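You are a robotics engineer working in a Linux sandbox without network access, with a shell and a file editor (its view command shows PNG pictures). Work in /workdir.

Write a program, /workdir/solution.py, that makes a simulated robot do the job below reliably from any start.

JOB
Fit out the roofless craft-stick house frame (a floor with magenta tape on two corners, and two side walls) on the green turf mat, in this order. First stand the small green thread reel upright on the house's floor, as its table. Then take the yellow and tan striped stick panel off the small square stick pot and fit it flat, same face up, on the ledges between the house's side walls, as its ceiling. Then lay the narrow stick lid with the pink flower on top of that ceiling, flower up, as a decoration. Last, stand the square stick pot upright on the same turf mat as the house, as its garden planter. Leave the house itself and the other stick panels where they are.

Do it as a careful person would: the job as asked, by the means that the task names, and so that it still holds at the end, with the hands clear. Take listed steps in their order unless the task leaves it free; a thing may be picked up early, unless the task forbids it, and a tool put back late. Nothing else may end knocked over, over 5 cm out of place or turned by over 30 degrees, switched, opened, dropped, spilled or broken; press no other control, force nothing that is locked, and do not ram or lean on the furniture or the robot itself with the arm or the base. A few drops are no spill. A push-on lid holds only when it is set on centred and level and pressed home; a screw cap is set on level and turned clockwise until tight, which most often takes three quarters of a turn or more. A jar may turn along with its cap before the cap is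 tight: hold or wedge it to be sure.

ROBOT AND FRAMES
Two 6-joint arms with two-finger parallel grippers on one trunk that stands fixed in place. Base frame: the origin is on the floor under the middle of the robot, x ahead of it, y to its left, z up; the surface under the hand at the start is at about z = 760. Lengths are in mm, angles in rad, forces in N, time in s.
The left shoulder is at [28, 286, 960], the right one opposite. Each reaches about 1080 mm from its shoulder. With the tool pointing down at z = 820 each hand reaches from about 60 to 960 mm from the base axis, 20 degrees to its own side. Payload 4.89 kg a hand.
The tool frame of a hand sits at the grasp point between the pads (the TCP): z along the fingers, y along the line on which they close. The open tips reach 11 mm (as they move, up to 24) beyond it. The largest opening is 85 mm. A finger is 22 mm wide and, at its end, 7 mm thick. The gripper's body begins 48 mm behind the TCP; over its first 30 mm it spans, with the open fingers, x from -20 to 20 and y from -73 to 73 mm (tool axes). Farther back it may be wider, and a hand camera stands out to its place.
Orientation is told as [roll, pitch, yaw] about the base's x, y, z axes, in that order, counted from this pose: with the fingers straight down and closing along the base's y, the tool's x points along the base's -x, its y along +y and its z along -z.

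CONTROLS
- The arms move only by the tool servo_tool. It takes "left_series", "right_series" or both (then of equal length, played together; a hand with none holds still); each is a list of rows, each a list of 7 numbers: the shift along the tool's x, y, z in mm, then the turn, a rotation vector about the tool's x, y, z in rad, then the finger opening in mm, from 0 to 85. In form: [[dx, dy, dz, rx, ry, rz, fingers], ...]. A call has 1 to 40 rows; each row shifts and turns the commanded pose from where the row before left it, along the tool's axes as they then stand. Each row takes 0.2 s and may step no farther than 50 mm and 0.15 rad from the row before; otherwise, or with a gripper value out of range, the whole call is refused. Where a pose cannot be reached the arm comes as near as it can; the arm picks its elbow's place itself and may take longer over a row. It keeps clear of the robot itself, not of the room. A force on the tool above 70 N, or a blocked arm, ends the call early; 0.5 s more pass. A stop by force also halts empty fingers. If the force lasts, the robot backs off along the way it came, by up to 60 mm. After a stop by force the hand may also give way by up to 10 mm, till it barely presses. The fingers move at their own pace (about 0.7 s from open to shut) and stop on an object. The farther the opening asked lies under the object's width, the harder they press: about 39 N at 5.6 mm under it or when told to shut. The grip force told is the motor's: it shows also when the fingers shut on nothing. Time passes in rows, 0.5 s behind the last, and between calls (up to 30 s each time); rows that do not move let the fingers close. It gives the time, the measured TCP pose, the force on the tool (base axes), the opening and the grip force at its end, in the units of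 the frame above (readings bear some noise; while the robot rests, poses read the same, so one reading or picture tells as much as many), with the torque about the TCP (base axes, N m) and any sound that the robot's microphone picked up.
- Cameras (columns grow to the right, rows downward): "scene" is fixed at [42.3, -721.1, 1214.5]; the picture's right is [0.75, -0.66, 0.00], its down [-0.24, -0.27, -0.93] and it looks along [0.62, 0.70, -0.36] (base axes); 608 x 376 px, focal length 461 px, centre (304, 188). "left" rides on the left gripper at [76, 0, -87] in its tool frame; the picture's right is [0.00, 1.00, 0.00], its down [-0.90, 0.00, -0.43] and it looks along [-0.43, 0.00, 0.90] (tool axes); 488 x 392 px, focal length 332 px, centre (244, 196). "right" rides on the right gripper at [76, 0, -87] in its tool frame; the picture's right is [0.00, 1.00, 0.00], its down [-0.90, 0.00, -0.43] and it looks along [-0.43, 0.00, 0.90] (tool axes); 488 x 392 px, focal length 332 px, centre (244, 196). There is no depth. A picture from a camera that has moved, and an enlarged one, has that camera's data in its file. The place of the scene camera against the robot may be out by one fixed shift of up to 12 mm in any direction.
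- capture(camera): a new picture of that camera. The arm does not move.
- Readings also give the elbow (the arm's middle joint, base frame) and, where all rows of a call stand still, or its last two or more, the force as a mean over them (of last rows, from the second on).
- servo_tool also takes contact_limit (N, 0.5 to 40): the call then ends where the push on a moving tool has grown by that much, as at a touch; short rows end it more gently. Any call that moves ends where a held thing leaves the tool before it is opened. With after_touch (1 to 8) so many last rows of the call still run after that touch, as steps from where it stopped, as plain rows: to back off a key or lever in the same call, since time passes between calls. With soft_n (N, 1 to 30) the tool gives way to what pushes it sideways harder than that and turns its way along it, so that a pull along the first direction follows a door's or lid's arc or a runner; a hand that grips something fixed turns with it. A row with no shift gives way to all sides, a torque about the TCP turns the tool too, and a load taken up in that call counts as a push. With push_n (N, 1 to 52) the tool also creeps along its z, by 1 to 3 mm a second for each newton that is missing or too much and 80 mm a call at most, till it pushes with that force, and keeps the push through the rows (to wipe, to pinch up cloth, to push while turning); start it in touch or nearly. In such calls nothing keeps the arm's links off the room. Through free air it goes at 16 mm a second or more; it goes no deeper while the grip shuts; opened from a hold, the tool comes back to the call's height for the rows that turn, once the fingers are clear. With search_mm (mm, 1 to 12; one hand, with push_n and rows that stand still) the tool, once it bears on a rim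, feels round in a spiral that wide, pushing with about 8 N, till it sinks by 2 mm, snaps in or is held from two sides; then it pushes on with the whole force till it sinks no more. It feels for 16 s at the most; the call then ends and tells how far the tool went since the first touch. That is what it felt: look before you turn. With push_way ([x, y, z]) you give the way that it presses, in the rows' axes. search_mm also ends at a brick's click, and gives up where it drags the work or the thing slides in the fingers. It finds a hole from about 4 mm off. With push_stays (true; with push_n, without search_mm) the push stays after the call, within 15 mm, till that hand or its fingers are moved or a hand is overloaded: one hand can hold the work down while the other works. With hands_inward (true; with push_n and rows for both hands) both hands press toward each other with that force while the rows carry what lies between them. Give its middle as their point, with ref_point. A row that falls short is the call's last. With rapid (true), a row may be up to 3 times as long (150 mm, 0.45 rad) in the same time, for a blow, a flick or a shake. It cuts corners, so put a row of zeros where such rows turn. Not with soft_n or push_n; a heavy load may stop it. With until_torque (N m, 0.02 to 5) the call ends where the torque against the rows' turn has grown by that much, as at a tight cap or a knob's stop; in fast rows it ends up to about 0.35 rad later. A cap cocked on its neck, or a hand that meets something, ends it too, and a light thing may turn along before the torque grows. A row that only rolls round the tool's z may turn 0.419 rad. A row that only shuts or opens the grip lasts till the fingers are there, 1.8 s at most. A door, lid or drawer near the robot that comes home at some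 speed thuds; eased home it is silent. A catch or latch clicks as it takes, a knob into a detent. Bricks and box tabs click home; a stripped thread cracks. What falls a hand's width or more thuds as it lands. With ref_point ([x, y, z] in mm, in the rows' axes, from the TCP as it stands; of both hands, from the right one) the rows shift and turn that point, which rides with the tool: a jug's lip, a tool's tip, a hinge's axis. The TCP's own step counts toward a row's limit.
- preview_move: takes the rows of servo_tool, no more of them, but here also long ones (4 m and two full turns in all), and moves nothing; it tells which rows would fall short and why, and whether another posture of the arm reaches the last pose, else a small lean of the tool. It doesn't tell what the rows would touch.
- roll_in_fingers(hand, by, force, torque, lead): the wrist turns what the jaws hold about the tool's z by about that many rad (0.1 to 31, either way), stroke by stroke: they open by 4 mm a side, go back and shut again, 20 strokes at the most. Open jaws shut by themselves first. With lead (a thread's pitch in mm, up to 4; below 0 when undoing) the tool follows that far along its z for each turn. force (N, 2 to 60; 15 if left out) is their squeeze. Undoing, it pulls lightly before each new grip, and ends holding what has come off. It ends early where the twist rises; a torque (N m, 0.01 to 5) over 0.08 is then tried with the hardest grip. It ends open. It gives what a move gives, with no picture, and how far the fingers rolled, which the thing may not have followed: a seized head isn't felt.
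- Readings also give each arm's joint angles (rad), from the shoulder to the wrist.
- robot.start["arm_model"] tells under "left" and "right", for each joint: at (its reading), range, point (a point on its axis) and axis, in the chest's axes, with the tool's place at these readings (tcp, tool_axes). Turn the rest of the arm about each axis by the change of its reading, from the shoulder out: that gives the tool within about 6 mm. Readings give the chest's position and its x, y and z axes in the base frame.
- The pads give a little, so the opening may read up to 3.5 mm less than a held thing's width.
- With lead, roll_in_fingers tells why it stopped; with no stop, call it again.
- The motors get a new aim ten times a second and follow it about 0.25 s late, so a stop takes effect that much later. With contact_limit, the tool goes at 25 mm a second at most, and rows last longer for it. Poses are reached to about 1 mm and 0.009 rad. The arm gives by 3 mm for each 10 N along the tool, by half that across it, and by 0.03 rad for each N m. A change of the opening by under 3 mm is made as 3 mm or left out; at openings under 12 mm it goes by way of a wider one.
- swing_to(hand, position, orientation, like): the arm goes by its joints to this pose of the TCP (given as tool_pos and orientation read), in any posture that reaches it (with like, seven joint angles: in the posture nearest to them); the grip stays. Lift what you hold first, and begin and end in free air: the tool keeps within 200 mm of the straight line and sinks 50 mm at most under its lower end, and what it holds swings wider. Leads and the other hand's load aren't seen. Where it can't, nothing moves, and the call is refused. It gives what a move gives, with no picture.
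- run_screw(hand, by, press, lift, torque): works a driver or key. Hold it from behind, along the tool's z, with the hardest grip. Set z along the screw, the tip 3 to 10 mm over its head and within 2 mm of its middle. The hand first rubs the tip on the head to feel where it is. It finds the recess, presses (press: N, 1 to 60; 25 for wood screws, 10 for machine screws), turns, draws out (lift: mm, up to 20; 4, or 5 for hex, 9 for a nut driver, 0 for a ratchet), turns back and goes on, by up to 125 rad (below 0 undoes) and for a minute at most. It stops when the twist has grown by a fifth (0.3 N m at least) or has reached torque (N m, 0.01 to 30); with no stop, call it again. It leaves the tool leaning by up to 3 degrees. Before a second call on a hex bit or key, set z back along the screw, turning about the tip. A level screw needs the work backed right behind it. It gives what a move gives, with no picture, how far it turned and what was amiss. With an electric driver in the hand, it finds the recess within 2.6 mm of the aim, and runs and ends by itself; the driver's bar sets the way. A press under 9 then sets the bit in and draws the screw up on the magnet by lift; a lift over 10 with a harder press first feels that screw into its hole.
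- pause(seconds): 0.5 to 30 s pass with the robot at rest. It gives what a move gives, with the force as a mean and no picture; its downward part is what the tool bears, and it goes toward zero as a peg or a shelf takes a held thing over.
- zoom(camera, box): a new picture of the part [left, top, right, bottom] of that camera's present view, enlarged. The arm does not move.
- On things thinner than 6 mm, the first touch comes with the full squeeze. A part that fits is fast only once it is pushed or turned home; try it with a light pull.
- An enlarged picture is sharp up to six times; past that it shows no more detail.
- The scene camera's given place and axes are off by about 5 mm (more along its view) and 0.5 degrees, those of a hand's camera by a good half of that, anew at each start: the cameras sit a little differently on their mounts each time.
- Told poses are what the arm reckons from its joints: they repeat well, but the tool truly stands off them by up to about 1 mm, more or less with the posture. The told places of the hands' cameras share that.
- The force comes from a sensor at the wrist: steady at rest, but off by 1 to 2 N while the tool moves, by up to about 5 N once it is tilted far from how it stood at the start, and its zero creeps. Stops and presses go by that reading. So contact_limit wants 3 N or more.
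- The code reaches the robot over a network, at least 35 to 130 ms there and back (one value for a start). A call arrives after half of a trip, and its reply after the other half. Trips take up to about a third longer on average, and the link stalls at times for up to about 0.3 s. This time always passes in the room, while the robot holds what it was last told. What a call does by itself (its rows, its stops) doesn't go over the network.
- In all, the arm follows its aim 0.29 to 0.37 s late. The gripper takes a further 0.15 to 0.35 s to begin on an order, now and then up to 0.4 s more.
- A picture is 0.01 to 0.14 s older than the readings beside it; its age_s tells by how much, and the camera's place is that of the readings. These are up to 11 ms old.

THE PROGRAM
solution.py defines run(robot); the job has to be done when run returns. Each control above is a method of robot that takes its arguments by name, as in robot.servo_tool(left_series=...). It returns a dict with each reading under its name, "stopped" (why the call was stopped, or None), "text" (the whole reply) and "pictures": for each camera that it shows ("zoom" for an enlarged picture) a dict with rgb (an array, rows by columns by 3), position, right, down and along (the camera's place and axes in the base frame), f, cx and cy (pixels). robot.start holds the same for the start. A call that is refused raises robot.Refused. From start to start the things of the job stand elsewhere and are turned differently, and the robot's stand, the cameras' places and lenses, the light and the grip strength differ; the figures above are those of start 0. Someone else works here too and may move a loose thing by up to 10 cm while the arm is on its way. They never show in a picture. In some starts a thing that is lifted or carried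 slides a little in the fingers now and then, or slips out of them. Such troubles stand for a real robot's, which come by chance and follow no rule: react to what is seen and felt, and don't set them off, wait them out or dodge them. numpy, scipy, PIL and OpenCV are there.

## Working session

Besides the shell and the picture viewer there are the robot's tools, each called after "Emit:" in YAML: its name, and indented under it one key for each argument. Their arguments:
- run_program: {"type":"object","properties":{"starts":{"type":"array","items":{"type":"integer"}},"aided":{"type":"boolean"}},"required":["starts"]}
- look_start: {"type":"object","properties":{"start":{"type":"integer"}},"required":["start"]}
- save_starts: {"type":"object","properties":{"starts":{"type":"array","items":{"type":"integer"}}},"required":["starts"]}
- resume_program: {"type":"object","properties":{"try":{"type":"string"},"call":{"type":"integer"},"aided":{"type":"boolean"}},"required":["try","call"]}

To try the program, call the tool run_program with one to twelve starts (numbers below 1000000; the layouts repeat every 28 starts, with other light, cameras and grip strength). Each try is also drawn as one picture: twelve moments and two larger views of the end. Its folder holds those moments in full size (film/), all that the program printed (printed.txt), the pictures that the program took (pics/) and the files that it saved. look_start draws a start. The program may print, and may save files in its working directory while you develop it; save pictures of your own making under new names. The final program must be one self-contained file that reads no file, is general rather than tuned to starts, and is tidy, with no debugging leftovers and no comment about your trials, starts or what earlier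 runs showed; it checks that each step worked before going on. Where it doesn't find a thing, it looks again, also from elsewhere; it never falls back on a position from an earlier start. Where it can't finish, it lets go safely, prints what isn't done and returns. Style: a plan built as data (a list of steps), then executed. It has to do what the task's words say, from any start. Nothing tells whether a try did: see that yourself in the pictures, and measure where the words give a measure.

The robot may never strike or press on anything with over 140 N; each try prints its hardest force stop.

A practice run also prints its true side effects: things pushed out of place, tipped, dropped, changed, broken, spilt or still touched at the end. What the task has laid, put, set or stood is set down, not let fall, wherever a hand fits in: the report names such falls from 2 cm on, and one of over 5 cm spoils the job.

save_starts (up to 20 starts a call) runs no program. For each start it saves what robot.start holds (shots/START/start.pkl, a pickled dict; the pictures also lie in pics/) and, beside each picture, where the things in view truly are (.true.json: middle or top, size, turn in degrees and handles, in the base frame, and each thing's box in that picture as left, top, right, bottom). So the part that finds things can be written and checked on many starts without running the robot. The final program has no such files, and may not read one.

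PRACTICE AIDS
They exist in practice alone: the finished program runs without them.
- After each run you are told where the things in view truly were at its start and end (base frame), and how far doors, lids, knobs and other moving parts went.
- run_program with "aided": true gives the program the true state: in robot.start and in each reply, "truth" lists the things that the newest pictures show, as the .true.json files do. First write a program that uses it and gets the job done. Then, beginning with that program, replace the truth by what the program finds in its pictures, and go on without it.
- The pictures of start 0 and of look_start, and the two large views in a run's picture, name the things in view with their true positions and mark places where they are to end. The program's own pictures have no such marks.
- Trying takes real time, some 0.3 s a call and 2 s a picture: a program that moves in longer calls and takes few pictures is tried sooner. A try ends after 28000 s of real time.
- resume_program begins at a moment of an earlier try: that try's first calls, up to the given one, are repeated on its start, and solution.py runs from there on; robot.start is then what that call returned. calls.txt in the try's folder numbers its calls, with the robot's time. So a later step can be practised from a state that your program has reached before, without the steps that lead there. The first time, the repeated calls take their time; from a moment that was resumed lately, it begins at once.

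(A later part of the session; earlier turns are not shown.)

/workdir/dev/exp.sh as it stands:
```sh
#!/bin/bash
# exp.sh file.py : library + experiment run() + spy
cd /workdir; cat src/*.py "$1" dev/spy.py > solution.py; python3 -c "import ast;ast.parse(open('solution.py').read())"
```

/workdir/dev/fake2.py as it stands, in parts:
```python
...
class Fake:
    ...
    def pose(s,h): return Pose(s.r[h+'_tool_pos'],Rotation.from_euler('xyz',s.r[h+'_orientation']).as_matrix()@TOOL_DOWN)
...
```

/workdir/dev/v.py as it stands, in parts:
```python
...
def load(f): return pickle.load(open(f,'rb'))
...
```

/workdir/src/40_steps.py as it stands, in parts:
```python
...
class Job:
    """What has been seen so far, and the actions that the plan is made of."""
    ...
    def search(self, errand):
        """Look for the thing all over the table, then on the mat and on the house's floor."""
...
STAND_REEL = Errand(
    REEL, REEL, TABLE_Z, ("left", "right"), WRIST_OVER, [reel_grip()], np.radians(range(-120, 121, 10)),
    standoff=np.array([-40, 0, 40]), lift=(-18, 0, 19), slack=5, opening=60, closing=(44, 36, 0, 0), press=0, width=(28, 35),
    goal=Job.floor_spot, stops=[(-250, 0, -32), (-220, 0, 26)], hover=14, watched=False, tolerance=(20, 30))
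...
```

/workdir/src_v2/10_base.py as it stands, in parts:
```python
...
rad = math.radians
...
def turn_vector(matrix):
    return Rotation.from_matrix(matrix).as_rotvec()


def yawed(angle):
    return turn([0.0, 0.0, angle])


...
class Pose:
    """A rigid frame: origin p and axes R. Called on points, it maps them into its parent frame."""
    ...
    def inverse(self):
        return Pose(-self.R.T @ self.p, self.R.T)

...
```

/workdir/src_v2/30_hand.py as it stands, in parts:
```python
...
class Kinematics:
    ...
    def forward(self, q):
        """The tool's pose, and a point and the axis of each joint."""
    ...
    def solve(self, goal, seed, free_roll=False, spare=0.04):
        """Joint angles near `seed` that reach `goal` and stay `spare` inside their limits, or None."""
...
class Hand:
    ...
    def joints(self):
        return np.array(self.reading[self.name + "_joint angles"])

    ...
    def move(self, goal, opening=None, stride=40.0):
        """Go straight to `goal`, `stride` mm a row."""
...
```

```bash
cd /workdir && for s in 33 35 38; do echo == $s; grep -n -B14 -A6 -m1 -E "slipped|STOP servo" runs/029_start$s/log.txt | cut -c1-240; done
```

```text
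== 33
51-[ 67 122.3] v19 lid [0.88, 0.88] [ 548.6 -316.   760. ] 86 err [-0.3  0.1  0. ] 0.2 tilt 0
52-[ 67 122.3] v19 lid [0.88] [ 548.6 -316.   760. ] 86 err [-0.3  0.1  0. ] 0.2 tilt 0
53-[ 69 125.4] v20 lid [0.88, 0.88] [ 549.3 -316.4  760. ] 86 err [ 0.4 -0.3  0. ] 0.3 tilt 0
54-[ 69 125.4] v20 lid [0.88] [ 549.3 -316.4  760. ] 86 err [ 0.4 -0.3  0. ] 0.3 tilt 0
55-[ 71 126.7] v21 lid [0.86, 0.86] [ 549.5 -316.4  760. ] 86 err [ 0.6 -0.3  0. ] 0.1 tilt 0
56-[ 71 126.7] v21 lid [0.86] [ 549.5 -316.4  760. ] 86 err [ 0.6 -0.3  0. ] 0.1 tilt 0
57-[ 72 128.5] lower True [ 546.8 -351.3  783.7] [0.2, -1.7, 0.3]
58-[ 73 131.2] grasp 40.9 [ 546.7 -351.1  785.6]
59-[ 74 132.8] carry lid [ 546.5 -351.1  809.5] w 40.9 g 38.2 in tool [27.7  3.1 26.7] tilt 0
60-[ 75 134.6] carry lid [ 547.  -351.7  848.9] w 40.9 g 38.9 in tool [27.5  2.7 26.1] tilt 0
61-[ 76 142.9] carry lid [660.9  15.9 848.5] w 40.3 g 37.1 in tool [27.2  4.6 26.5] tilt 3
62-[ 77 144.7] carry lid [660.5  16.  887.4] w 40.3 g 37.4 in tool [27.6  4.7 26.6] tilt 3
63-[ 78 146.8] carry lid [780.7  25.2 888.6] w 40.3 g 37.7 in tool [26.4  4.1 26.3] tilt 3
64-[ 79 150.2] carry lid [780.6  24.9 986.3] w 40.3 g 37.5 in tool [27.5  3.9 26.5] tilt 3
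65:[ 80 151.9] STOP servo_tool stopped in row 6 (right hand): the held thing left the tool; the commanded pose is now the measured one [859.5, 31.3, 981.0] [0.0, 0.3, -1.1] 0.0 []
66-Could not lay the lid on the ceiling: the right hand did not get where it was sent (stopped in row 6 (right hand): the held thing left the tool; the commanded pose is now the measured one)
67-[ 81 153.5] wait ('reel', [923.0, 36.0, 867.0], 101.0, 0) ('lid', [861.0, 93.0, 861.0], 91.0, 38) ('panel', [946.0, 38.0, 930.0], -85.0, 0) ('pot', [651.0, 180.0, 783.0], -90.0, 0)
68-[ 84 165.5] v22 lid [0.0, None] NONE
69-[ 86 167.3] v23 lid [0.0, None] NONE
70-[ 89 174.6] v24 lid [0.0, None] NONE
71-[ 91 176.5] v25 lid [0.0, None] NONE
== 35
66-[ 84 153.6] in_place True
67-[ 86 165.1] swing left [ 500.  540. 1080.]
68-[ 88 167.8] overview left 0.73 [ 76.8   0.8 -92.4]
69-[ 88 167.8] v23 pot [0.74] [601.7 182.8 760. ] 3 err [ 1.8 -0.3  0. ] 3.2 tilt 0
70-[ 90 170.1] choose left 10 [0] crowd 26.5 goal [791.8 121.5 838.8] house err [-0.2  1.7  1.8] 0.2 tilt None
71-[ 93 173.2] v25 pot [0.91, 0.91] [602.  183.6 760. ] 0 err [2.1 0.5 0. ] 0.4 tilt 0
72-[ 93 173.2] v25 pot [0.91] [602.  183.6 760. ] 0 err [2.1 0.5 0. ] 0.4 tilt 0
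73-[ 95 175.2] v26 pot [0.91, 0.91] [601.9 183.5 760. ] 0 err [2.  0.4 0. ] 0.1 tilt 0
74-[ 95 175.2] v26 pot [0.91] [601.9 183.5 760. ] 0 err [2.  0.4 0. ] 0.1 tilt 0
75-[ 97 177.3] v27 pot [0.93, 0.93] [601.7 183.4 760. ] 0 err [1.8 0.3 0. ] 0.1 tilt 0
76-[ 97 177.3] v27 pot [0.93] [601.7 183.4 760. ] 0 err [1.8 0.3 0. ] 0.1 tilt 0
77-[ 98 180.3] grasp 65.6 [603.7 183.9 798.9]
78-[ 99 181.9] carry pot [603.5 183.6 823.4] w 65.6 g 25.2 in tool [ 8.  -3.3 13.5] tilt 0
79-[100 184.9] carry pot [602.8 183.9 907.9] w 65.6 g 25.5 in tool [ 7.6 -3.7 14.2] tilt 0
80:[101 186.8] STOP servo_tool stopped in row 6 (left hand): the held thing left the tool; the commanded pose is now the measured one [701.5, 146.8, 908.4] [-0.7, -0.7, 0.0] 15.3 ['heard: thud']
81-Could not stand the pot on the turf mat: the left hand did not get where it was sent (stopped in row 6 (left hand): the held thing left the tool; the commanded pose is now the measured one)
82-[102 188.4] wait ('reel', [873.0, 37.0, 867.0], -21.0, 0) ('lid', [896.0, 37.0, 945.0], 11.0, 0) ('panel', [896.0, 38.0, 930.0], -86.0, 0) ('pot', [715.0, 142.0, 787.0], 161.0, 90)
83-[106 196.3] overview left 0.73 [ 76.8   0.8 -92.4]
84-[108 198.3] overview left 0.73 [ 76.8   0.8 -92.4]
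85-[111 205.7] overview right 0.73 [ 78.9   0.9 -88.5]
86-[113 208.5] overview right 0.73 [ 78.9   0.9 -88.5]
== 38
47-[ 58 109.1] watch hold [-71.9  -1.7  -0.9] 1.3 in house [ 0.  0. 74.]
48-[ 64 119.9] v18 panel [0.83, 0.83] [948.7  38.1 932.4] 4 err [4.7 0.1 0.4] -0.5 tilt 0
49-[ 64 119.9] in_place True
50-[ 64 119.9] choose right -120 [2] crowd 2.7 goal [943.7  38.1 932.4] house err [-1.3  0.1  0.4] -0.0 tilt None
51-[ 67 127.5] v19 lid [0.86, 0.86] [ 567.2 -142.7  760. ] -120 err [ 1.3 -0.5  0. ] -0.8 tilt 0
52-[ 67 127.5] v19 lid [0.86] [ 567.2 -142.7  760. ] -120 err [ 1.3 -0.5  0. ] -0.8 tilt 0
53-[ 69 129.5] v20 lid [0.87, 0.87] [ 566.7 -142.8  760. ] -119 err [ 0.8 -0.6  0. ] 0.1 tilt 0
54-[ 69 129.5] v20 lid [0.87] [ 566.7 -142.8  760. ] -119 err [ 0.8 -0.6  0. ] 0.1 tilt 0
55-[ 71 130.8] v21 lid [0.88, 0.88] [ 566.3 -142.4  760. ] -119 err [ 0.5 -0.2  0. ] 0.4 tilt 0
56-[ 71 130.8] v21 lid [0.88] [ 566.3 -142.4  760. ] -119 err [ 0.5 -0.2  0. ] 0.4 tilt 0
57-[ 72 132.8] lower True [ 583.7 -113.5  783.4] [0.2, 0.2, 1.0]
58-[ 73 135.8] grasp 40.8 [ 583.7 -113.1  785.5]
59-[ 74 137.3] carry lid [ 583.3 -113.2  808.6] w 40.8 g 28.5 in tool [26.4  3.7 26.2] tilt 0
60-[ 75 139.0] carry lid [ 583.5 -112.9  848. ] w 40.8 g 29.0 in tool [27.   3.7 25.8] tilt 0
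61:[ 76 142.6] STOP servo_tool stopped in row 15 (right hand): the held thing left the tool; the commanded pose is now the measured one [649.5, -1.5, 847.4] [0.0, -0.2, -0.7] 12.0 []
62-Could not lay the lid on the ceiling: the right hand did not get where it was sent (stopped in row 15 (right hand): the held thing left the tool; the commanded pose is now the measured one)
63-[ 77 144.2] wait ('reel', [922.0, 36.0, 867.0], -160.0, 0) ('lid', [671.0, -67.0, 761.0], -41.0, 157) ('panel', [944.0, 38.0, 930.0], -85.0, 0) ('pot', [651.0, 180.0, 783.0], -90.0, 0)
64-[ 82 156.5] overview right 0.73 [ 77.4   1.8 -87.5]
65-[ 84 159.1] overview right 0.73 [ 77.4   1.8 -87.5]
66-[ 86 165.1] swing left [ 500.  540. 1080.]
67-[ 88 168.5] overview left 0.76 [ 77.8   3.6 -92.3]
```

View /workdir/runs/029_start33/film.png

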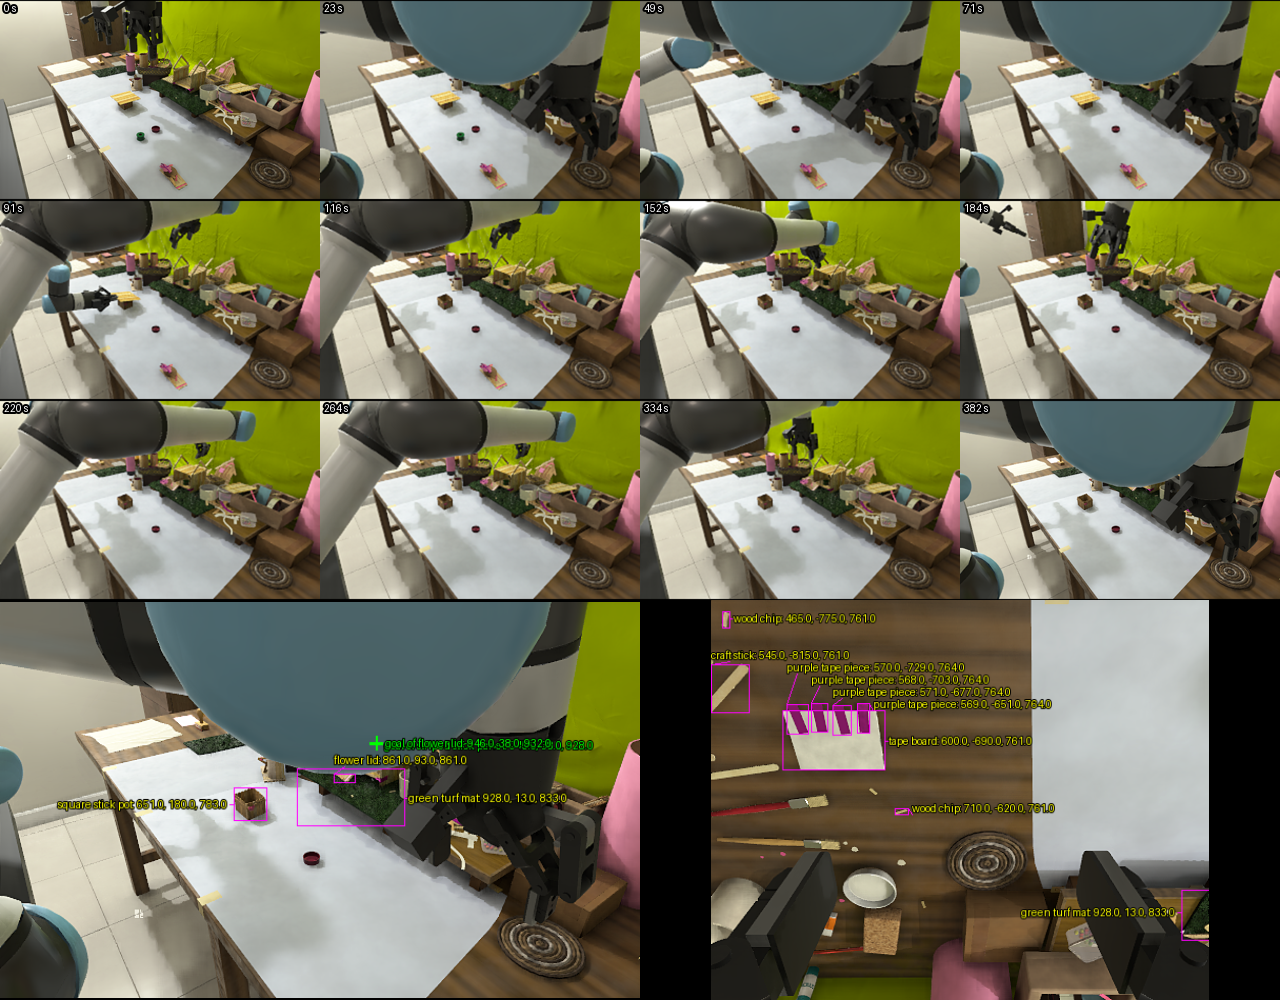

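View /workdir/runs/029_start32/film.png

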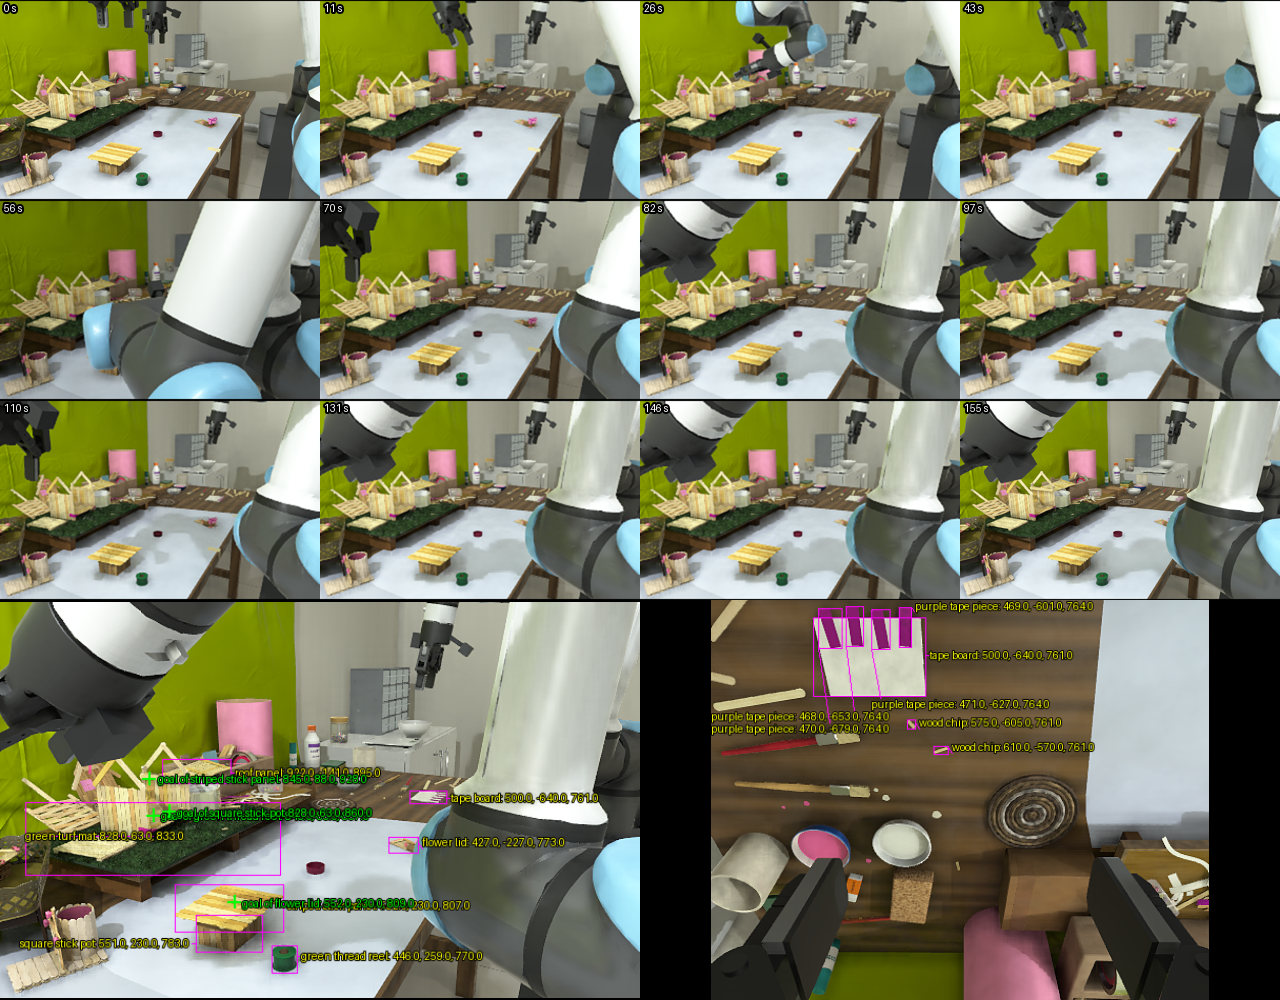

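```bash
cd /workdir && cat dev/x4.py | head -30; ls shots | tr '\n' ' '; grep -n "choose\|reel" runs/0*_start4/log.txt | head -20 | cut -c1-200
```

```text
def resumed(robot,n):
    s=pickle.load(open(f'/workdir/shots/{n}/start.pkl','rb'))
    robot.start={**s,**{k:v for k,v in robot.start.items() if k!='pictures'}}
def run(robot):
    resumed(robot,12)
    job=Job(robot); job.stand_down(); h=job.right
    h.overview(-150); h.overview(-300); c=np.array(_T['flower lid']['centre'])+UP*10
    for hd,dip in((0,90),(0,45),(60,45),(-60,45),(-120,55),(120,55),(180,60)):
        if h.face(c,200,rad(hd),rad(dip),ROLLS): h.close_up(c,60); _log(hd,dip)
0 1 10 11 12 13 14 15 16 17 18 19 2 20 21 22 23 24 25 26 27 3 4 5 6 7 8 9 2:reel left 0.0 31.5
3:  22.5 near            reel [446. 259. 770.] 94.0 0 in tool [-103.2    0.5  113.5] w 85.1
4:  24.6 pre             reel [446. 259. 770.] 94.0 0 in tool [-22.5  -0.3  72.5] w 60.3
5:  30.0 lifted          reel [428. 259. 789.] 95.0 0 in tool [-5.2 -0.  18.2] w 31.4
6:  31.3 up              reel [446. 259. 900.] 95.0 0 in tool [-4.8 -0.2 18.8] w 31.4
7:  33.9 front           reel [715.  78. 897.] 99.0 0 in tool [-4.9 -0.  18.3] w 31.4
8:  36.4 in              reel [825.  87. 875.] 99.0 0 in tool [-4.5 -0.3 18.4] w 31.4
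9:  43.7 done            reel [825.  87. 867.] 99.0 0 in tool [-39.7   0.4 141.1] w 85.1
```

Emit:
save_starts:
  starts: [32,33,35,38]

```text
shots/32: start.pkl, pics/000_scene.true.json, pics/000_right.true.json, pics/000_left.true.json
shots/33: start.pkl, pics/000_scene.true.json, pics/000_right.true.json, pics/000_left.true.json
shots/35: start.pkl, pics/000_scene.true.json, pics/000_right.true.json, pics/000_left.true.json
shots/38: start.pkl, pics/000_scene.true.json, pics/000_right.true.json, pics/000_left.true.json
```

```bash
cd /workdir && cat > dev/x6.py <<'E'

def resumed(robot,n):
    s=pickle.load(open(f'/workdir/shots/{n}/start.pkl','rb'))
    robot.start={**s,**{k:v for k,v in robot.start.items() if k!='pictures'}}
def prev(h,goal):
    st=h.pose.inverse()@goal
    o=h.robot.preview_move(**{h.name+'_series':[[float(v) for v in (*st.p,*turn_vector(st.R),85)]]})
    return o['text']
def run(robot):
    resumed(robot,32)
    job=Job(robot); h=job.left
    print(h.pose.p,h.joints.round(2).tolist())
    for hd in (-70,-60,-50,-40,-30,-20):
        frame=Pose([446,259,760],yawed(rad(hd)))
        take=frame@STAND_REEL.grips[0].take
        for nm,g in (('before',take+frame.R@STAND_REEL.standoff),('take',take),('lift',take+frame.R@STAND_REEL.lift)):
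            q=h.arm.solve(g,h.joints,spare=0.0)
            print(hd,nm,g.p,None if q is None else q.round(2).tolist(), None if q is None else h.arm.forward(q)[1].round().tolist())
            print('   ',prev(h,g)[:400])
    frame=Pose([446,259,760],yawed(rad(-40)))
    g=frame@STAND_REEL.grips[0].take+frame.R@STAND_REEL.standoff
    try: h.move(g,60,20)
    except Trouble as t: print(t)
    print(h.reading['text'],g.p)
E
dev/exp.sh dev/x6.py
```

```text
(no output)
```

Emit:
resume_program:
  try: "029_start32"
  call: 17
  aided: true

```text
start 32: the program ran to its end; ended at 34 s after 19 calls; force stops 0; side effects: none; picture: runs/031_start32/film.png
truly, at the start (base frame, mm): green thread reel middle [446.0, 259.0, 770.0], turned 94.0 degrees; house frame floor top [845.0, 88.0, 857.0], turned -86.0 degrees; striped stick panel middle [552.0, 230.0, 807.0], turned -90.0 degrees; house frame ledges top [845.0, 88.0, 928.0], turned -86.0 degrees; flower lid middle [427.0, -227.0, 773.0], turned 162.0 degrees; top of the striped panel top [552.0, 230.0, 809.0], turned -90.0 degrees; square stick pot middle [551.0, 230.0, 783.0], turned -90.0 degrees; green turf mat middle [828.0, 63.0, 833.0], turned -90.0 degrees; roof panel middle [922.0, -141.0, 895.0], turned -109.0 degrees; white tape liner middle [735.0, -243.0, 832.0], its own corners [[741.0, -219.0, 831.0], [699.0, -292.0, 829.0], [718.0, -277.0, 831.0], [777.0, -205.0, 837.0]], 100% lying open; white tape liner middle [787.0, -168.0, 838.0], its own corners [[787.0, -134.0, 837.0], [770.0, -196.0, 836.0], [792.0, -179.0, 838.0], [793.0, -132.0, 838.0]], 100% lying open; white tape liner middle [771.0, -209.0, 834.0], its own corners [[741.0, -172.0, 834.0], [791.0, -251.0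, 830.0], [801.0, -246.0, 833.0], [765.0, -184.0, 839.0]], 100% lying open; craft stick middle [802.0, -141.0, 838.0], turned -81.0 degrees; craft stick middle [805.0, -152.0, 840.0], turned -168.0 degrees; wood chip middle [710.0, 30.0, 838.0], turned -115.0 degrees; craft stick middle [795.0, -191.0, 831.0], turned -40.0 degrees
truly, at the end (base frame, mm): green thread reel middle [446.0, 259.0, 770.0], turned 94.0 degrees; house frame floor top [845.0, 88.0, 857.0], turned -86.0 degrees; striped stick panel middle [552.0, 230.0, 807.0], turned -90.0 degrees; house frame ledges top [845.0, 88.0, 928.0], turned -86.0 degrees; top of the striped panel top [552.0, 230.0, 809.0], turned -90.0 degrees; square stick pot middle [551.0, 230.0, 783.0], turned -90.0 degrees; green turf mat middle [828.0, 63.0, 833.0], turned -90.0 degrees; roof panel middle [922.0, -141.0, 895.0], turned -109.0 degrees; purple tape piece middle [469.0, -601.0, 764.0], turned -95.0 degrees; purple tape piece middle [471.0, -627.0, 764.0], turned -86.0 degrees; tape board middle [500.0, -640.0, 761.0], turned -90.0 degrees; wood chip middle [575.0, -605.0, 761.0], turned -140.0 degrees; purple tape piece middle [468.0, -653.0, 764.0], turned -92.0 degrees; wood chip middle [610.0, -570.0, 761.0], turned -70.0 degrees; pen stand with a star middle [709.0, 392.0, 802.0], turned -114.0 degrees; purple tape piece middle [470.0, -679.0, 764.0], turned -83.0 degrees
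truly, parts that move: bead box lid turns from 0 (shut) to 150 (open) degrees: -0 at the start, -0 to -0 on the way, -0 at the end
```

```bash
cd /workdir && cut -c1-420 runs/031_start32/log.txt; python -c "
import pickle
s=pickle.load(open('shots/32/start.pkl','rb'))
print(s['arm_model']['left'])"
```

```text
[406.9 292.7 917.2] [-0.88, 0.14, 0.0, 2.57, -0.46, -0.47, -1.6]
-70 before [427.6 309.6 822.6] [-0.75, 0.79, 0.0, 2.21, -0.8, -0.61, -2.33] [[60.0, 420.0, 960.0], [155.0, 319.0, 960.0], [285.0, 621.0, 1260.0], [324.0, 659.0, 871.0], [411.0, 566.0, 871.0], [384.0, 429.0, 887.0]]
    every row is in reach
-70 take [441.3 272.  782.6] [-0.62, 0.87, 0.0, 2.16, -0.6, -0.54, -2.12] [[60.0, 420.0, 960.0], [140.0, 308.0, 960.0], [328.0, 602.0, 1235.0], [366.0, 629.0, 846.0], [440.0, 526.0, 846.0], [398.0, 391.0, 847.0]]
    every row is in reach
-70 lift [435.1 289.  801.6] [-0.68, 0.83, 0.0, 2.18, -0.7, -0.57, -2.22] [[60.0, 420.0, 960.0], [147.0, 313.0, 960.0], [308.0, 612.0, 1247.0], [347.0, 643.0, 858.0], [427.0, 545.0, 858.0], [392.0, 408.0, 866.0]]
    every row is in reach
-60 before [419.1 305.7 822.6] [-0.82, 0.74, 0.0, 2.34, -0.58, -0.55, -2.16] [[60.0, 420.0, 960.0], [161.0, 326.0, 960.0], [261.0, 624.0, 1274.0], [278.0, 642.0, 883.0], [370.0, 556.0, 883.0], [356.0, 415.0, 887.0]]
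    every row is in reach
-60 take [439.1 271.  782.6] [-0.65, 0.79, 0.0, 2.27, -0.33, -0.49, -1.84] [[60.0, 420.0, 960.0], [144.0, 310.0, 960.0], [305.0, 597.0, 1259.0], [332.0, 618.0, 869.0], [408.0, 516.0, 869.0], [376.0, 381.0, 847.0]]
    every row is in reach
-60 lift [430.1 286.6 801.6] [-0.73, 0.77, 0.0, 2.3, -0.45, -0.51, -1.99] [[60.0, 420.0, 960.0], [152.0, 317.0, 960.0], [285.0, 611.0, 1266.0], [307.0, 630.0, 875.0], [392.0, 535.0, 875.0], [367.0, 396.0, 866.0]]
    every row is in reach
-50 before [411.4 300.3 822.6] [-0.87, 0.67, 0.0, 2.47, -0.33, -0.5, -1.94] [[60.0, 420.0, 960.0], [166.0, 331.0, 960.0], [236.0, 619.0, 1292.0], [236.0, 619.0, 900.0], [333.0, 538.0, 900.0], [330.0, 397.0, 887.0]]
    every row is in reach
-50 take [437.1 269.6 782.6] [-0.66, 0.68, 0.0, 2.38, 0.0, -0.47, -1.48] [[60.0, 420.0, 960.0], [144.0, 311.0, 960.0], [275.0, 577.0, 1291.0], [300.0, 596.0, 901.0], [377.0, 496.0, 901.0], [356.0, 367.0, 847.0]]
    every row is in reach
-50 lift [425.5 283.4 801.6] [-0.75, 0.67, 0.0, 2.42, -0.16, -0.47, -1.69] [[60.0, 420.0, 960.0], [154.0, 319.0, 960.0], [258.0, 596.0, 1293.0], [273.0, 609.0, 901.0], [360.0, 516.0, 901.0], [344.0, 380.0, 866.0]]
    every row is in reach
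-40 before [404.7 293.6 822.6] [-0.91, 0.57, 0.0, 2.6, -0.04, -0.47, -1.65] [[60.0, 420.0, 960.0], [169.0, 335.0, 960.0], [207.0, 597.0, 1318.0], [201.0, 589.0, 926.0], [301.0, 511.0, 926.0], [308.0, 375.0, 887.0]]
    left hand would fall short: row 1 (row 1: the arm would meet the robot's body; short by 95.0 mm and 0.0 rad; no clear posture reaches the last pose from here; it does with the tool turned by [-0.087, 0.07, -0.227] rad about the base axes)
-40 take [435.4 267.9 782.6] [-0.63, 0.53, 0.0, 2.52, 0.35, -0.53, -1.06] [[60.0, 420.0, 960.0], [141.0, 308.0, 960.0], [239.0, 541.0, 1326.0], [269.0, 562.0, 936.0], [343.0, 459.0, 936.0], [338.0, 349.0, 847.0]]
    every row is in reach
-40 lift [421.6 279.5 801.6] [-0.74, 0.53, 0.0, 2.55, 0.18, -0.49, -1.29] [[60.0, 420.0, 960.0], [153.0, 318.0, 960.0], [222.0, 559.0, 1328.0], [242.0, 577.0, 936.0], [328.0, 483.0, 936.0], [325.0, 361.0, 866.0]]
    left hand would fall short: row 1 (row 1: the arm would meet the robot's body; short by 111.0 mm and 0.0 rad; another posture of the arm reaches the last pose)
-30 before [399.3 285.9 822.6] None None
    left hand would fall short: row 1 (row 1: the arm would meet the robot's body; short by 95.0 mm and 0.175 rad; no clear posture reaches the last pose from here; it does with the tool turned by [-0.105, 0.052, -0.227] rad about the base axes)
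-30 take [434.  265.9 782.6] [-0.53, 0.4, 0.0, 2.63, 0.66, -0.69, -0.67] [[60.0, 420.0, 960.0], [129.0, 301.0, 960.0], [206.0, 497.0, 1352.0], [245.0, 519.0, 962.0], [309.0, 410.0, 962.0], [324.0, 329.0, 847.0]]
    left hand would fall short: row 1 (row 1: the arm would meet the robot's body; short by 137.0 mm and 0.175 rad; another posture of the arm reaches the last pose)
-30 lift [418.4 274.9 801.6] [-0.65, 0.34, 0.0, 2.67, 0.52, -0.6, -0.83] [[60.0, 420.0, 960.0], [144.0, 311.0, 960.0], [178.0, 501.0, 1360.0], [218.0, 532.0, 972.0], [295.0, 431.0, 972.0], [309.0, 338.0, 866.0]]
    left hand would fall short: row 1 (row 1: the arm would meet the robot's body; short by 116.0 mm and 0.175 rad; no clear posture reaches the last pose from here; it does with the tool turned by [-0.157, -0.122, -0.157] rad about the base axes)
-20 before [395.4 277.4 822.6] None None
    left hand would fall short: row 1 (row 1: the arm would meet the robot's body; short by 96.0 mm and 0.349 rad; no clear posture reaches the last pose from here; it does with the tool turned by [0.227, -0.087, 0.471] rad about the base axes)
-20 take [433.  263.7 782.6] [-0.34, 0.32, 0.0, 2.68, 0.84, -0.97, -0.35] [[60.0, 420.0, 960.0], [105.0, 290.0, 960.0], [187.0, 457.0, 1364.0], [240.0, 475.0, 976.0], [282.0, 355.0, 976.0], [314.0, 307.0, 847.0]]
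    left hand would fall short: row 1 (row 1: the arm would meet the robot's body; short by 140.0 mm and 0.349 rad; another posture of the arm reaches the last pose)
-20 lift [416.  269.9 801.6] None None
    left hand would fall short: row 1 (row 1: the arm would meet the robot's body; short by 118.0 mm and 0.349 rad; no clear posture reaches the last pose from here; it does with the tool turned by [0.105, -0.035, 0.227] rad about the base axes)
the left hand did not get where it was sent (it fell short)
time_s: 34.3
left_tool_pos: [406.8, 292.5, 916.2]
left_orientation: [-0.011, 1.098, 2.433]
left_force: [-0.9, -1.4, 0.7]
left_torque: [0.22, 0.03, 0.24]
left_width: 60.5
left_grasp_force: 0.1
left_joint angles: [-0.888, 0.145, 0.0, 2.571, -0.454, -0.473, -1.606]
left_elbow: [104.0, 462.8, 1380.9]
left hand out of reach, approached as far as the arm can: row 1 (row 1: the arm would meet the robot's body; short by 18.0 mm and 0.0 rad)
right_tool_pos: [500.1, -539.9, 1079.5]
right_orientation: [-0.003, -0.175, 0.002]
right_force: [-1.3, -1.3, 0.5]
right_torque: [0.15, -0.16, 0.01]
right_width: 85.3
right_grasp_force: 0.0
right_joint angles: [-0.62, -0.216, 0.0, 1.97, 1.899, 1.471, -0.613]
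right_elbow: [-9.9, -361.1, 1375.2]
left joints allow a turn about the tool's z of: [1.396, 0.0]
chest position: [-0.0, -0.0, 960.1]
chest axes: [[1.0, 0.0, 0.0], [0.0, 1.0, 0.0], [0.0, 0.0, 1.0]] [404.7 293.6 822.6]
{'at': [0.00401, -0.16197, 0.0, 1.67203, 1.51233, 1.57097, 0.00367], 'range': [[-2.96706, 2.96706], [-1.65806, 1.95477], [0.0, 0.0], [0.03491, 2.86234], [-1.15192, 4.76475], [-2.96706, 2.96706], [-3.05433, 3.05433]], 'point': [[60.0, 420.0, 0.0], [59.5, 282.0, 0.0], [59.5, 282.0, 0.0], [-8.6, 413.3, 419.4], [382.7, 411.7, 443.2], [382.2, 284.7, 443.2], [482.4, 284.3, 343.5]], 'axis': [[0.0, 0.0, -1.0], [0.004, 1.0, 0.0], [0.0, 0.0, 0.0], [0.004, 1.0, 0.0], [-0.004, -1.0, 0.0], [1.0, -0.004, 0.0023], [-0.0023, -0.0001, 1.0]], 'slides': [False, False, False, False, False, False, False], 'tcp': [482.8, 284.3, 201.4], 'tool_axes': [[-1.0, 0.0003, -0.0023], [0.0003, 1.0, 0.0001], [0.0023, 0.0001, -1.0]]}
```

```bash
cd /workdir && cat > dev/slips.py <<'E'
import glob,re,sys
for f in sorted(glob.glob('runs/*/log.txt')):
    if len(sys.argv)>1 and f[5:8]<sys.argv[1]: continue
    L=open(f).read().split('\n')
    for i,l in enumerate(L):
        if 'left the tool' in l and 'STOP' in l:
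            nxt=[x for x in L[i+1:i+4] if x.startswith('Could')]
            what=re.search(r'(reel|panel|lid|pot)',nxt[0]).group(1) if nxt else '?'
            w=[x for x in L[i+1:i+5] if ' wait ' in x]
            m=re.search(r"\('%s', (\[.*?\]), (\S+), (\d+)\)"%what,w[0]) if w and what!='?' else None
            pos=re.search(r'\[[-\d., ]+\]',l[12:]).group(0)
            print(f[5:-8],what,pos,'->',m.groups() if m else None,'OK' if any(x.startswith('All four') for x in L) else 'FAIL')
E
python dev/slips.py; ls runs | sed 's/_.*//' | uniq -c | tr '\n' ' '
```

```text
011_start0 ? [423.0, -262.4, 801.1] -> None FAIL
012_start1 ? [497.1, -406.2, 939.2] -> None FAIL
016_start12 lid [623.9, -362.8, 988.8] -> None FAIL
016_start12 lid [565.3, -394.0, 953.7] -> None FAIL
016_start6 pot [545.9, 182.8, 907.8] -> None FAIL
018_start6 ? [546.3, 182.9, 853.1] -> None FAIL
019_start12 ? [565.2, -394.3, 843.5] -> None FAIL
020_start0 lid [802.4, -15.2, 980.2] -> ('[814.0, -14.0, 945.0]', '23.0', '0') FAIL
020_start16 reel [464.0, 182.4, 837.1] -> ('[480.0, 175.0, 770.0]', '-153.0', '0') OK
021_start0 ? [403.7, -259.6, 819.5] -> None FAIL
021_start0 ? [395.1, -236.2, 818.8] -> None FAIL
021_start0 ? [463.9, -363.7, 819.8] -> None FAIL
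021_start0 ? [456.0, -264.8, 819.6] -> None FAIL
021_start1 ? [451.1, -351.7, 784.2] -> None FAIL
021_start1 ? [441.3, -289.2, 819.2] -> None FAIL
021_start1 ? [464.0, -363.2, 819.3] -> None FAIL
021_start1 ? [464.0, -242.8, 820.2] -> None FAIL
021_start1 ? [463.4, -256.8, 818.7] -> None FAIL
021_start1 ? [489.9, -276.6, 817.9] -> None FAIL
021_start1 ? [464.3, -304.4, 817.9] -> None FAIL
021_start1 ? [451.2, -311.0, 818.2] -> None FAIL
022_start1 ? [440.0, -51.6, 821.6] -> None FAIL
022_start1 ? [525.0, 159.3, 824.9] -> None FAIL
023_start1 reel [723.8, 24.0, 903.2] -> ('[711.0, 22.0, 770.0]', '-65.0', '0') OK
023_start12 reel [633.4, -201.2, 850.4] -> ('[642.0, -191.0, 770.0]', '-44.0', '0') OK
023_start12 lid [554.5, -347.7, 843.0] -> ('[581.0, -324.0, 773.0]', '46.0', '0') OK
023_start16 lid [600.7, -265.8, 850.9] -> ('[592.0, -291.0, 773.0]', '169.0', '0') OK
023_start20 ? [606.0, -370.6, 784.2] -> None OK
023_start25 lid [416.8, -38.2, 847.9] -> ('[397.0, -26.0, 773.0]', '116.0', '0') OK
023_start27 lid [597.9, -234.2, 847.1] -> ('[577.0, -288.0, 773.0]', '-129.0', '0') OK
023_start6 lid [444.7, 16.9, 836.6] -> ('[456.0, -7.0, 773.0]', '-38.0', '0') OK
027_start7 ? [489.9, -234.4, 784.8] -> None FAIL
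029_start33 lid [859.5, 31.3, 981.0] -> ('[861.0, 93.0, 861.0]', '91.0', '38') FAIL
029_start35 pot [701.5, 146.8, 908.4] -> ('[715.0, 142.0, 787.0]', '161.0', '90') FAIL
029_start36 reel [498.4, -9.3, 803.7] -> ('[510.0, -16.0, 770.0]', '-135.0', '0') OK
029_start38 lid [649.5, -1.5, 847.4] -> ('[671.0, -67.0, 761.0]', '-41.0', '157') FAIL
      1 003       1 004       1 005       1 006       1 007       1 009       1 010       1 011       6 012       1 013       1 014       3 015       4 016       1 017       1 018       1 019      12 020       2 021       1 022      12 023       1 024       1 025       2 026       2 027       2 028      12 029       1 031 
```

```bash
cd /workdir && cat dev/v.py; cat dev/show.py; cat dev/x5.py; ls runs/016_start6/*.pkl runs/029_start35/*.pkl runs/029_start33/*.pkl runs/029_start38/*.pkl runs/028_start7/*.pkl | sed 's/.*runs.//' | tr '\n' ' '
```

```text
import glob,pickle,sys,time,os
for f in sorted(glob.glob('/workdir/src/[123]*.py')): exec(open(f).read())
np.set_printoptions(precision=2,suppress=True,linewidth=200)
def load(f): return pickle.load(open(f,'rb'))
RUNS=['runs/010_start0']+[f'runs/012_start{n}' for n in range(1,7)]
def white_of(pic):
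    a=pic['rgb'].reshape(-1,3).astype(float); return np.median(a[a.sum(1)>np.median(a.sum(1))],0)
def draw(view,pic,edges,pose,sc=2,img=None,col=(255,0,0)):
    if img is None: img=cv2.resize(np.ascontiguousarray(pic['rgb'][...,::-1]),None,fx=sc,fy=sc,interpolation=cv2.INTER_CUBIC)
    for u,v in (view.project(pose(edges.points))+.5)*sc-.5: cv2.circle(img,(int(u*16),int(v*16)),20,col,-1,cv2.LINE_AA,4)
    return img
def mont(ims,cols,out='view/a.png'):
    h=max(i.shape[0] for i in ims);w=max(i.shape[1] for i in ims); M=np.zeros(((len(ims)+cols-1)//cols*h,cols*w,3),np.uint8)
    for k,i in enumerate(ims): M[k//cols*h:k//cols*h+i.shape[0],k%cols*w:k%cols*w+i.shape[1]]=i
    cv2.imwrite(out,M)
_cal={}
def cal(R):
    if R not in _cal:
        W={load(f)['hand']:white_of(load(f)['pic']) for f in glob.glob(R+'/0[12]_over.pkl')}; M={}
        for h,pats in(('left',['_pot','pot_pre']),('right',['lid_near','lid_pre'])):
            best=None
            for f in sum((glob.glob(R+'/*'+p+'.pkl') for p in pats),[]):
                d=load(f); v=View(d["pic"],CAMERA_MOUNT,W[h]); m=mount_from_fingers(v,d["width"])[1]
                if m is None: continue
                s=agreement(v,finger_edges(d['width']),CAMERA_MOUNT@m.inverse())
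                if best is None or s>best[0]: best=(s,m)
            M[h]=best[1]
        _cal[R]=W,M
    return _cal[R]
def get(R,pat,k='pic',i=-1,hide=True):
    W,M=cal(R); d=load(sorted(glob.glob(R+'/*'+pat+'.pkl'))[i]); T=Pose(*d['tool'])
    return d,View(d[k],T@M[d['hand']],W[d['hand']],[T(s) for s in finger_solids(d['width'])] if hide else ())
def tpose(d,name,dy=0):
    o=d['truth'][name]; return Pose(o.get('centre',o.get('top')),yawed(rad(o['yaw']+dy)))
def rect(view,pic,pose,half,sc,z=0):
    """x up, y to the left"""
    a=(np.arange(int(2*half*sc))+.5)/sc-half; X,Y=np.meshgrid(-a,-a,indexing='ij')
    px=view.project(pose(np.stack([X,Y,0*X+z],-1))).astype(np.float32)
    return cv2.remap(np.ascontiguousarray(pic['rgb'][...,::-1]),px[...,0],px[...,1],cv2.INTER_CUBIC).astype(np.float32)
def ticks(img,half,sc,step=10):
    img=np.clip(img,0,255).astype(np.uint8)
    for x in np.arange(-(half//step)*step,half,step):
        for y in np.arange(-(half//step)*step,half,step):
            cv2.drawMarker(img,(int((half-y)*sc),int((half-x)*sc)),(255,0,0) if x and y else (0,0,255),cv2.MARKER_CROSS,5)
    return img
def true_pose(d,thing):
    if thing is REEL: return Pose(tpose(d,'green thread reel').p-[0,0,10])
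    if thing is LID: return tpose(d,'flower lid')@Pose([0,3.1,-13],yawed(rad(-6.3)))
    if thing is PANEL: return tpose(d,'striped stick panel',90)+[0,0,2]
    if thing is POT: return tpose(d,'square stick pot',90)@Pose([-1.1,3.1,-23])
    return Pose(tpose(d,'house frame floor').p,yawed(rad(4.5)))
def getv(f):
    d=load(f); T=Pose(*d['tool']); return d,View(d['pic'],T@Pose(*d['mount']),d['white'],[T(s) for s in finger_solids(d['width'])])
"""show.py out cols scale files.pkl[:zoom]"""
import sys,cv2,pickle,numpy as np
out=sys.argv[1]; cols=int(sys.argv[2]); sc=float(sys.argv[3]); ims=[]
for f in sys.argv[4:]:
    f,_,k=f.partition(':'); d=pickle.load(open(f,'rb')); p=d if 'rgb' in d else d[k or 'pic']
    i=np.ascontiguousarray(p['rgb'][...,::-1]); i=cv2.resize(i,(int(488*sc),int(488*sc*i.shape[0]/i.shape[1])),interpolation=cv2.INTER_AREA if 488*sc<i.shape[1] else cv2.INTER_CUBIC)
    cv2.putText(i,'/'.join(f.split('/')[-2:])[:-4]+' '+k,(3,12),0,0.4,(0,0,255),1); ims.append(i)
h=max(i.shape[0] for i in ims);w=max(i.shape[1] for i in ims); rows=(len(ims)+cols-1)//cols
M=np.zeros((rows*h,cols*w,3),np.uint8)
for k,i in enumerate(ims): M[k//cols*h:k//cols*h+i.shape[0],k%cols*w:k%cols*w+i.shape[1]]=i
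cv2.imwrite(out,M)

def topple(job,e,take,hold,**k):
    x=e._replace(grips=[Grip(t,Pose(R=yawed(rad(a)))@hold) for t in take for a in(-40,40)],goal=Job.bare_spot,stops=[(0,0,80)],hover=15,posture=WRIST_UNDER,**k)
    p=job.places.pop(e.thing.name)[1] if e.thing.name in job.places else job.search(e)
    for _ in range(3):
        try:
            h=job.bring(x,p); job.goals.pop(e.thing.name); return h
        except Trouble as t: _log('T',t); job.stand_down(); p=job.search(e)
def shots(job,h,name):
    h.wait(1); c=np.array(_T[_NAMES[name]]['centre']); c[2]=770
    for hd,dip in((0,90),(0,50),(70,45),(-60,45),(-130,55),(180,60)):
        with suppress(Trouble):
            if h.face(c,200,rad(hd),rad(dip),ROLLS,[WRIST_UNDER]): h.close_up(c,60); _log(hd,dip,_T[_NAMES[name]])
def run(robot):
    job=Job(robot); job.survey([STAND_REEL, FIT_PANEL, LAY_LID]); job.find_house()
    h=topple(job,LAY_LID,[lid_grip(d,0).take for d in(50,55)],Pose([0,0,92],pointing(0,rad(30))))
    shots(job,h,'lid'); job.stand_down(); job.survey([])
    h=topple(job,STAND_REEL,[tips_at([0,0,5],pointing(0,rad(70),0),32,0)],tips_at([0,0,17],pointing(0,rad(45)),32,0),standoff=np.array([0,0,40]),lift=(0,0,25))
    shots(job,h,'reel'); job.stand_down(); job.survey([])
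016_start6/v01.pkl 016_start6/v02.pkl 016_start6/v03.pkl 016_start6/v04.pkl 016_start6/v05.pkl 016_start6/v06.pkl 016_start6/v07.pkl 016_start6/v08.pkl 016_start6/v09.pkl 016_start6/v10.pkl 016_start6/v11.pkl 016_start6/v12.pkl 016_start6/v13.pkl 016_start6/v14.pkl 016_start6/v15.pkl 016_start6/v16.pkl 016_start6/v17.pkl 016_start6/v18.pkl 016_start6/v19.pkl 016_start6/v20.pkl 016_start6/v21.pkl 016_start6/v22.pkl 016_start6/v23.pkl 016_start6/v24.pkl 016_start6/v25.pkl 016_start6/v26.pkl 016_start6/v27.pkl 016_start6/v28.pkl 016_start6/v29.pkl 016_start6/v30.pkl 016_start6/v31.pkl 016_start6/v32.pkl 016_start6/v33.pkl 016_start6/v34.pkl 016_start6/v35.pkl 016_start6/v36.pkl 016_start6/v37.pkl 016_start6/v38.pkl 016_start6/v39.pkl 016_start6/v40.pkl 016_start6/v41.pkl 016_start6/v42.pkl 016_start6/v43.pkl 016_start6/v44.pkl 016_start6/v45.pkl 016_start6/v46.pkl 016_start6/v47.pkl 016_start6/v48.pkl 016_start6/v49.pkl 016_start6/v50.pkl 016_start6/v51.pkl 016_start6/v52.pkl 016_start6/v53.pkl 016_start6/v54.pkl 016_start6/v55.pkl 016_start6/v56.pkl 016_start6/v57.pkl 016_start6/v58.pkl 016_start6/v59.pkl 016_start6/v60.pkl 016_start6/v61.pkl 016_start6/v62.pkl 016_start6/v63.pkl 016_start6/v64.pkl 016_start6/v65.pkl 016_start6/v66.pkl 016_start6/v67.pkl 016_start6/v68.pkl 016_start6/v69.pkl 016_start6/v70.pkl 016_start6/v71.pkl 016_start6/v72.pkl 016_start6/v73.pkl 016_start6/v74.pkl 016_start6/v75.pkl 016_start6/v76.pkl 016_start6/v77.pkl 016_start6/v78.pkl 016_start6/v79.pkl 016_start6/v80.pkl 016_start6/v81.pkl 016_start6/v82.pkl 016_start6/v83.pkl 016_start6/v84.pkl 028_start7/v01.pkl 028_start7/v02.pkl 028_start7/v03.pkl 028_start7/v04.pkl 028_start7/v05.pkl 028_start7/v06.pkl 028_start7/v07.pkl 028_start7/v08.pkl 028_start7/v09.pkl 028_start7/v10.pkl 028_start7/v11.pkl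 028_start7/v12.pkl 028_start7/v13.pkl 028_start7/v14.pkl 028_start7/v15.pkl 028_start7/v16.pkl 028_start7/v17.pkl 028_start7/v18.pkl 028_start7/v19.pkl 028_start7/v20.pkl 028_start7/v21.pkl 028_start7/v22.pkl 028_start7/v23.pkl 028_start7/v24.pkl 028_start7/v25.pkl 028_start7/v26.pkl 028_start7/v27.pkl 028_start7/v28.pkl 028_start7/v29.pkl 028_start7/v30.pkl 028_start7/v31.pkl 028_start7/v32.pkl 028_start7/v33.pkl 028_start7/v34.pkl 029_start33/v01.pkl 029_start33/v02.pkl 029_start33/v03.pkl 029_start33/v04.pkl 029_start33/v05.pkl 029_start33/v06.pkl 029_start33/v07.pkl 029_start33/v08.pkl 029_start33/v09.pkl 029_start33/v10.pkl 029_start33/v11.pkl 029_start33/v12.pkl 029_start33/v13.pkl 029_start33/v14.pkl 029_start33/v15.pkl 029_start33/v16.pkl 029_start33/v17.pkl 029_start33/v18.pkl 029_start33/v19.pkl 029_start33/v20.pkl 029_start33/v21.pkl 029_start33/v22.pkl 029_start33/v23.pkl 029_start33/v24.pkl 029_start33/v25.pkl 029_start33/v26.pkl 029_start33/v27.pkl 029_start33/v28.pkl 029_start33/v29.pkl 029_start33/v30.pkl 029_start33/v31.pkl 029_start33/v32.pkl 029_start33/v33.pkl 029_start33/v34.pkl 029_start33/v35.pkl 029_start33/v36.pkl 029_start33/v37.pkl 029_start33/v38.pkl 029_start33/v39.pkl 029_start33/v40.pkl 029_start33/v41.pkl 029_start33/v42.pkl 029_start33/v43.pkl 029_start33/v44.pkl 029_start33/v45.pkl 029_start33/v46.pkl 029_start33/v47.pkl 029_start33/v48.pkl 029_start33/v49.pkl 029_start33/v50.pkl 029_start33/v51.pkl 029_start33/v52.pkl 029_start33/v53.pkl 029_start33/v54.pkl 029_start33/v55.pkl 029_start33/v56.pkl 029_start33/v57.pkl 029_start33/v58.pkl 029_start33/v59.pkl 029_start33/v60.pkl 029_start33/v61.pkl 029_start33/v62.pkl 029_start33/v63.pkl 029_start33/v64.pkl 029_start33/v65.pkl 029_start33/v66.pkl 029_start35/v01.pkl 029_start35/v02.pkl 029_start35/v03.pkl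 029_start35/v04.pkl 029_start35/v05.pkl 029_start35/v06.pkl 029_start35/v07.pkl 029_start35/v08.pkl 029_start35/v09.pkl 029_start35/v10.pkl 029_start35/v11.pkl 029_start35/v12.pkl 029_start35/v13.pkl 029_start35/v14.pkl 029_start35/v15.pkl 029_start35/v16.pkl 029_start35/v17.pkl 029_start35/v18.pkl 029_start35/v19.pkl 029_start35/v20.pkl 029_start35/v21.pkl 029_start35/v22.pkl 029_start35/v23.pkl 029_start35/v24.pkl 029_start35/v25.pkl 029_start35/v26.pkl 029_start35/v27.pkl 029_start35/v28.pkl 029_start35/v29.pkl 029_start35/v30.pkl 029_start35/v31.pkl 029_start35/v32.pkl 029_start35/v33.pkl 029_start35/v34.pkl 029_start35/v35.pkl 029_start35/v36.pkl 029_start35/v37.pkl 029_start35/v38.pkl 029_start35/v39.pkl 029_start35/v40.pkl 029_start35/v41.pkl 029_start35/v42.pkl 029_start35/v43.pkl 029_start35/v44.pkl 029_start35/v45.pkl 029_start35/v46.pkl 029_start35/v47.pkl 029_start35/v48.pkl 029_start35/v49.pkl 029_start35/v50.pkl 029_start35/v51.pkl 029_start35/v52.pkl 029_start38/v01.pkl 029_start38/v02.pkl 029_start38/v03.pkl 029_start38/v04.pkl 029_start38/v05.pkl 029_start38/v06.pkl 029_start38/v07.pkl 029_start38/v08.pkl 029_start38/v09.pkl 029_start38/v10.pkl 029_start38/v11.pkl 029_start38/v12.pkl 029_start38/v13.pkl 029_start38/v14.pkl 029_start38/v15.pkl 029_start38/v16.pkl 029_start38/v17.pkl 029_start38/v18.pkl 029_start38/v19.pkl 029_start38/v20.pkl 029_start38/v21.pkl 029_start38/v22.pkl 029_start38/v23.pkl 029_start38/v24.pkl 029_start38/v25.pkl 029_start38/v26.pkl 029_start38/v27.pkl 029_start38/v28.pkl 029_start38/v29.pkl 029_start38/v30.pkl 029_start38/v31.pkl 029_start38/v32.pkl 029_start38/v33.pkl 029_start38/v34.pkl 029_start38/v35.pkl 029_start38/v36.pkl 029_start38/v37.pkl 029_start38/v38.pkl 029_start38/v39.pkl 029_start38/v40.pkl 029_start38/v41.pkl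 029_start38/v42.pkl 029_start38/v43.pkl 029_start38/v44.pkl 029_start38/v45.pkl 029_start38/v46.pkl 
```

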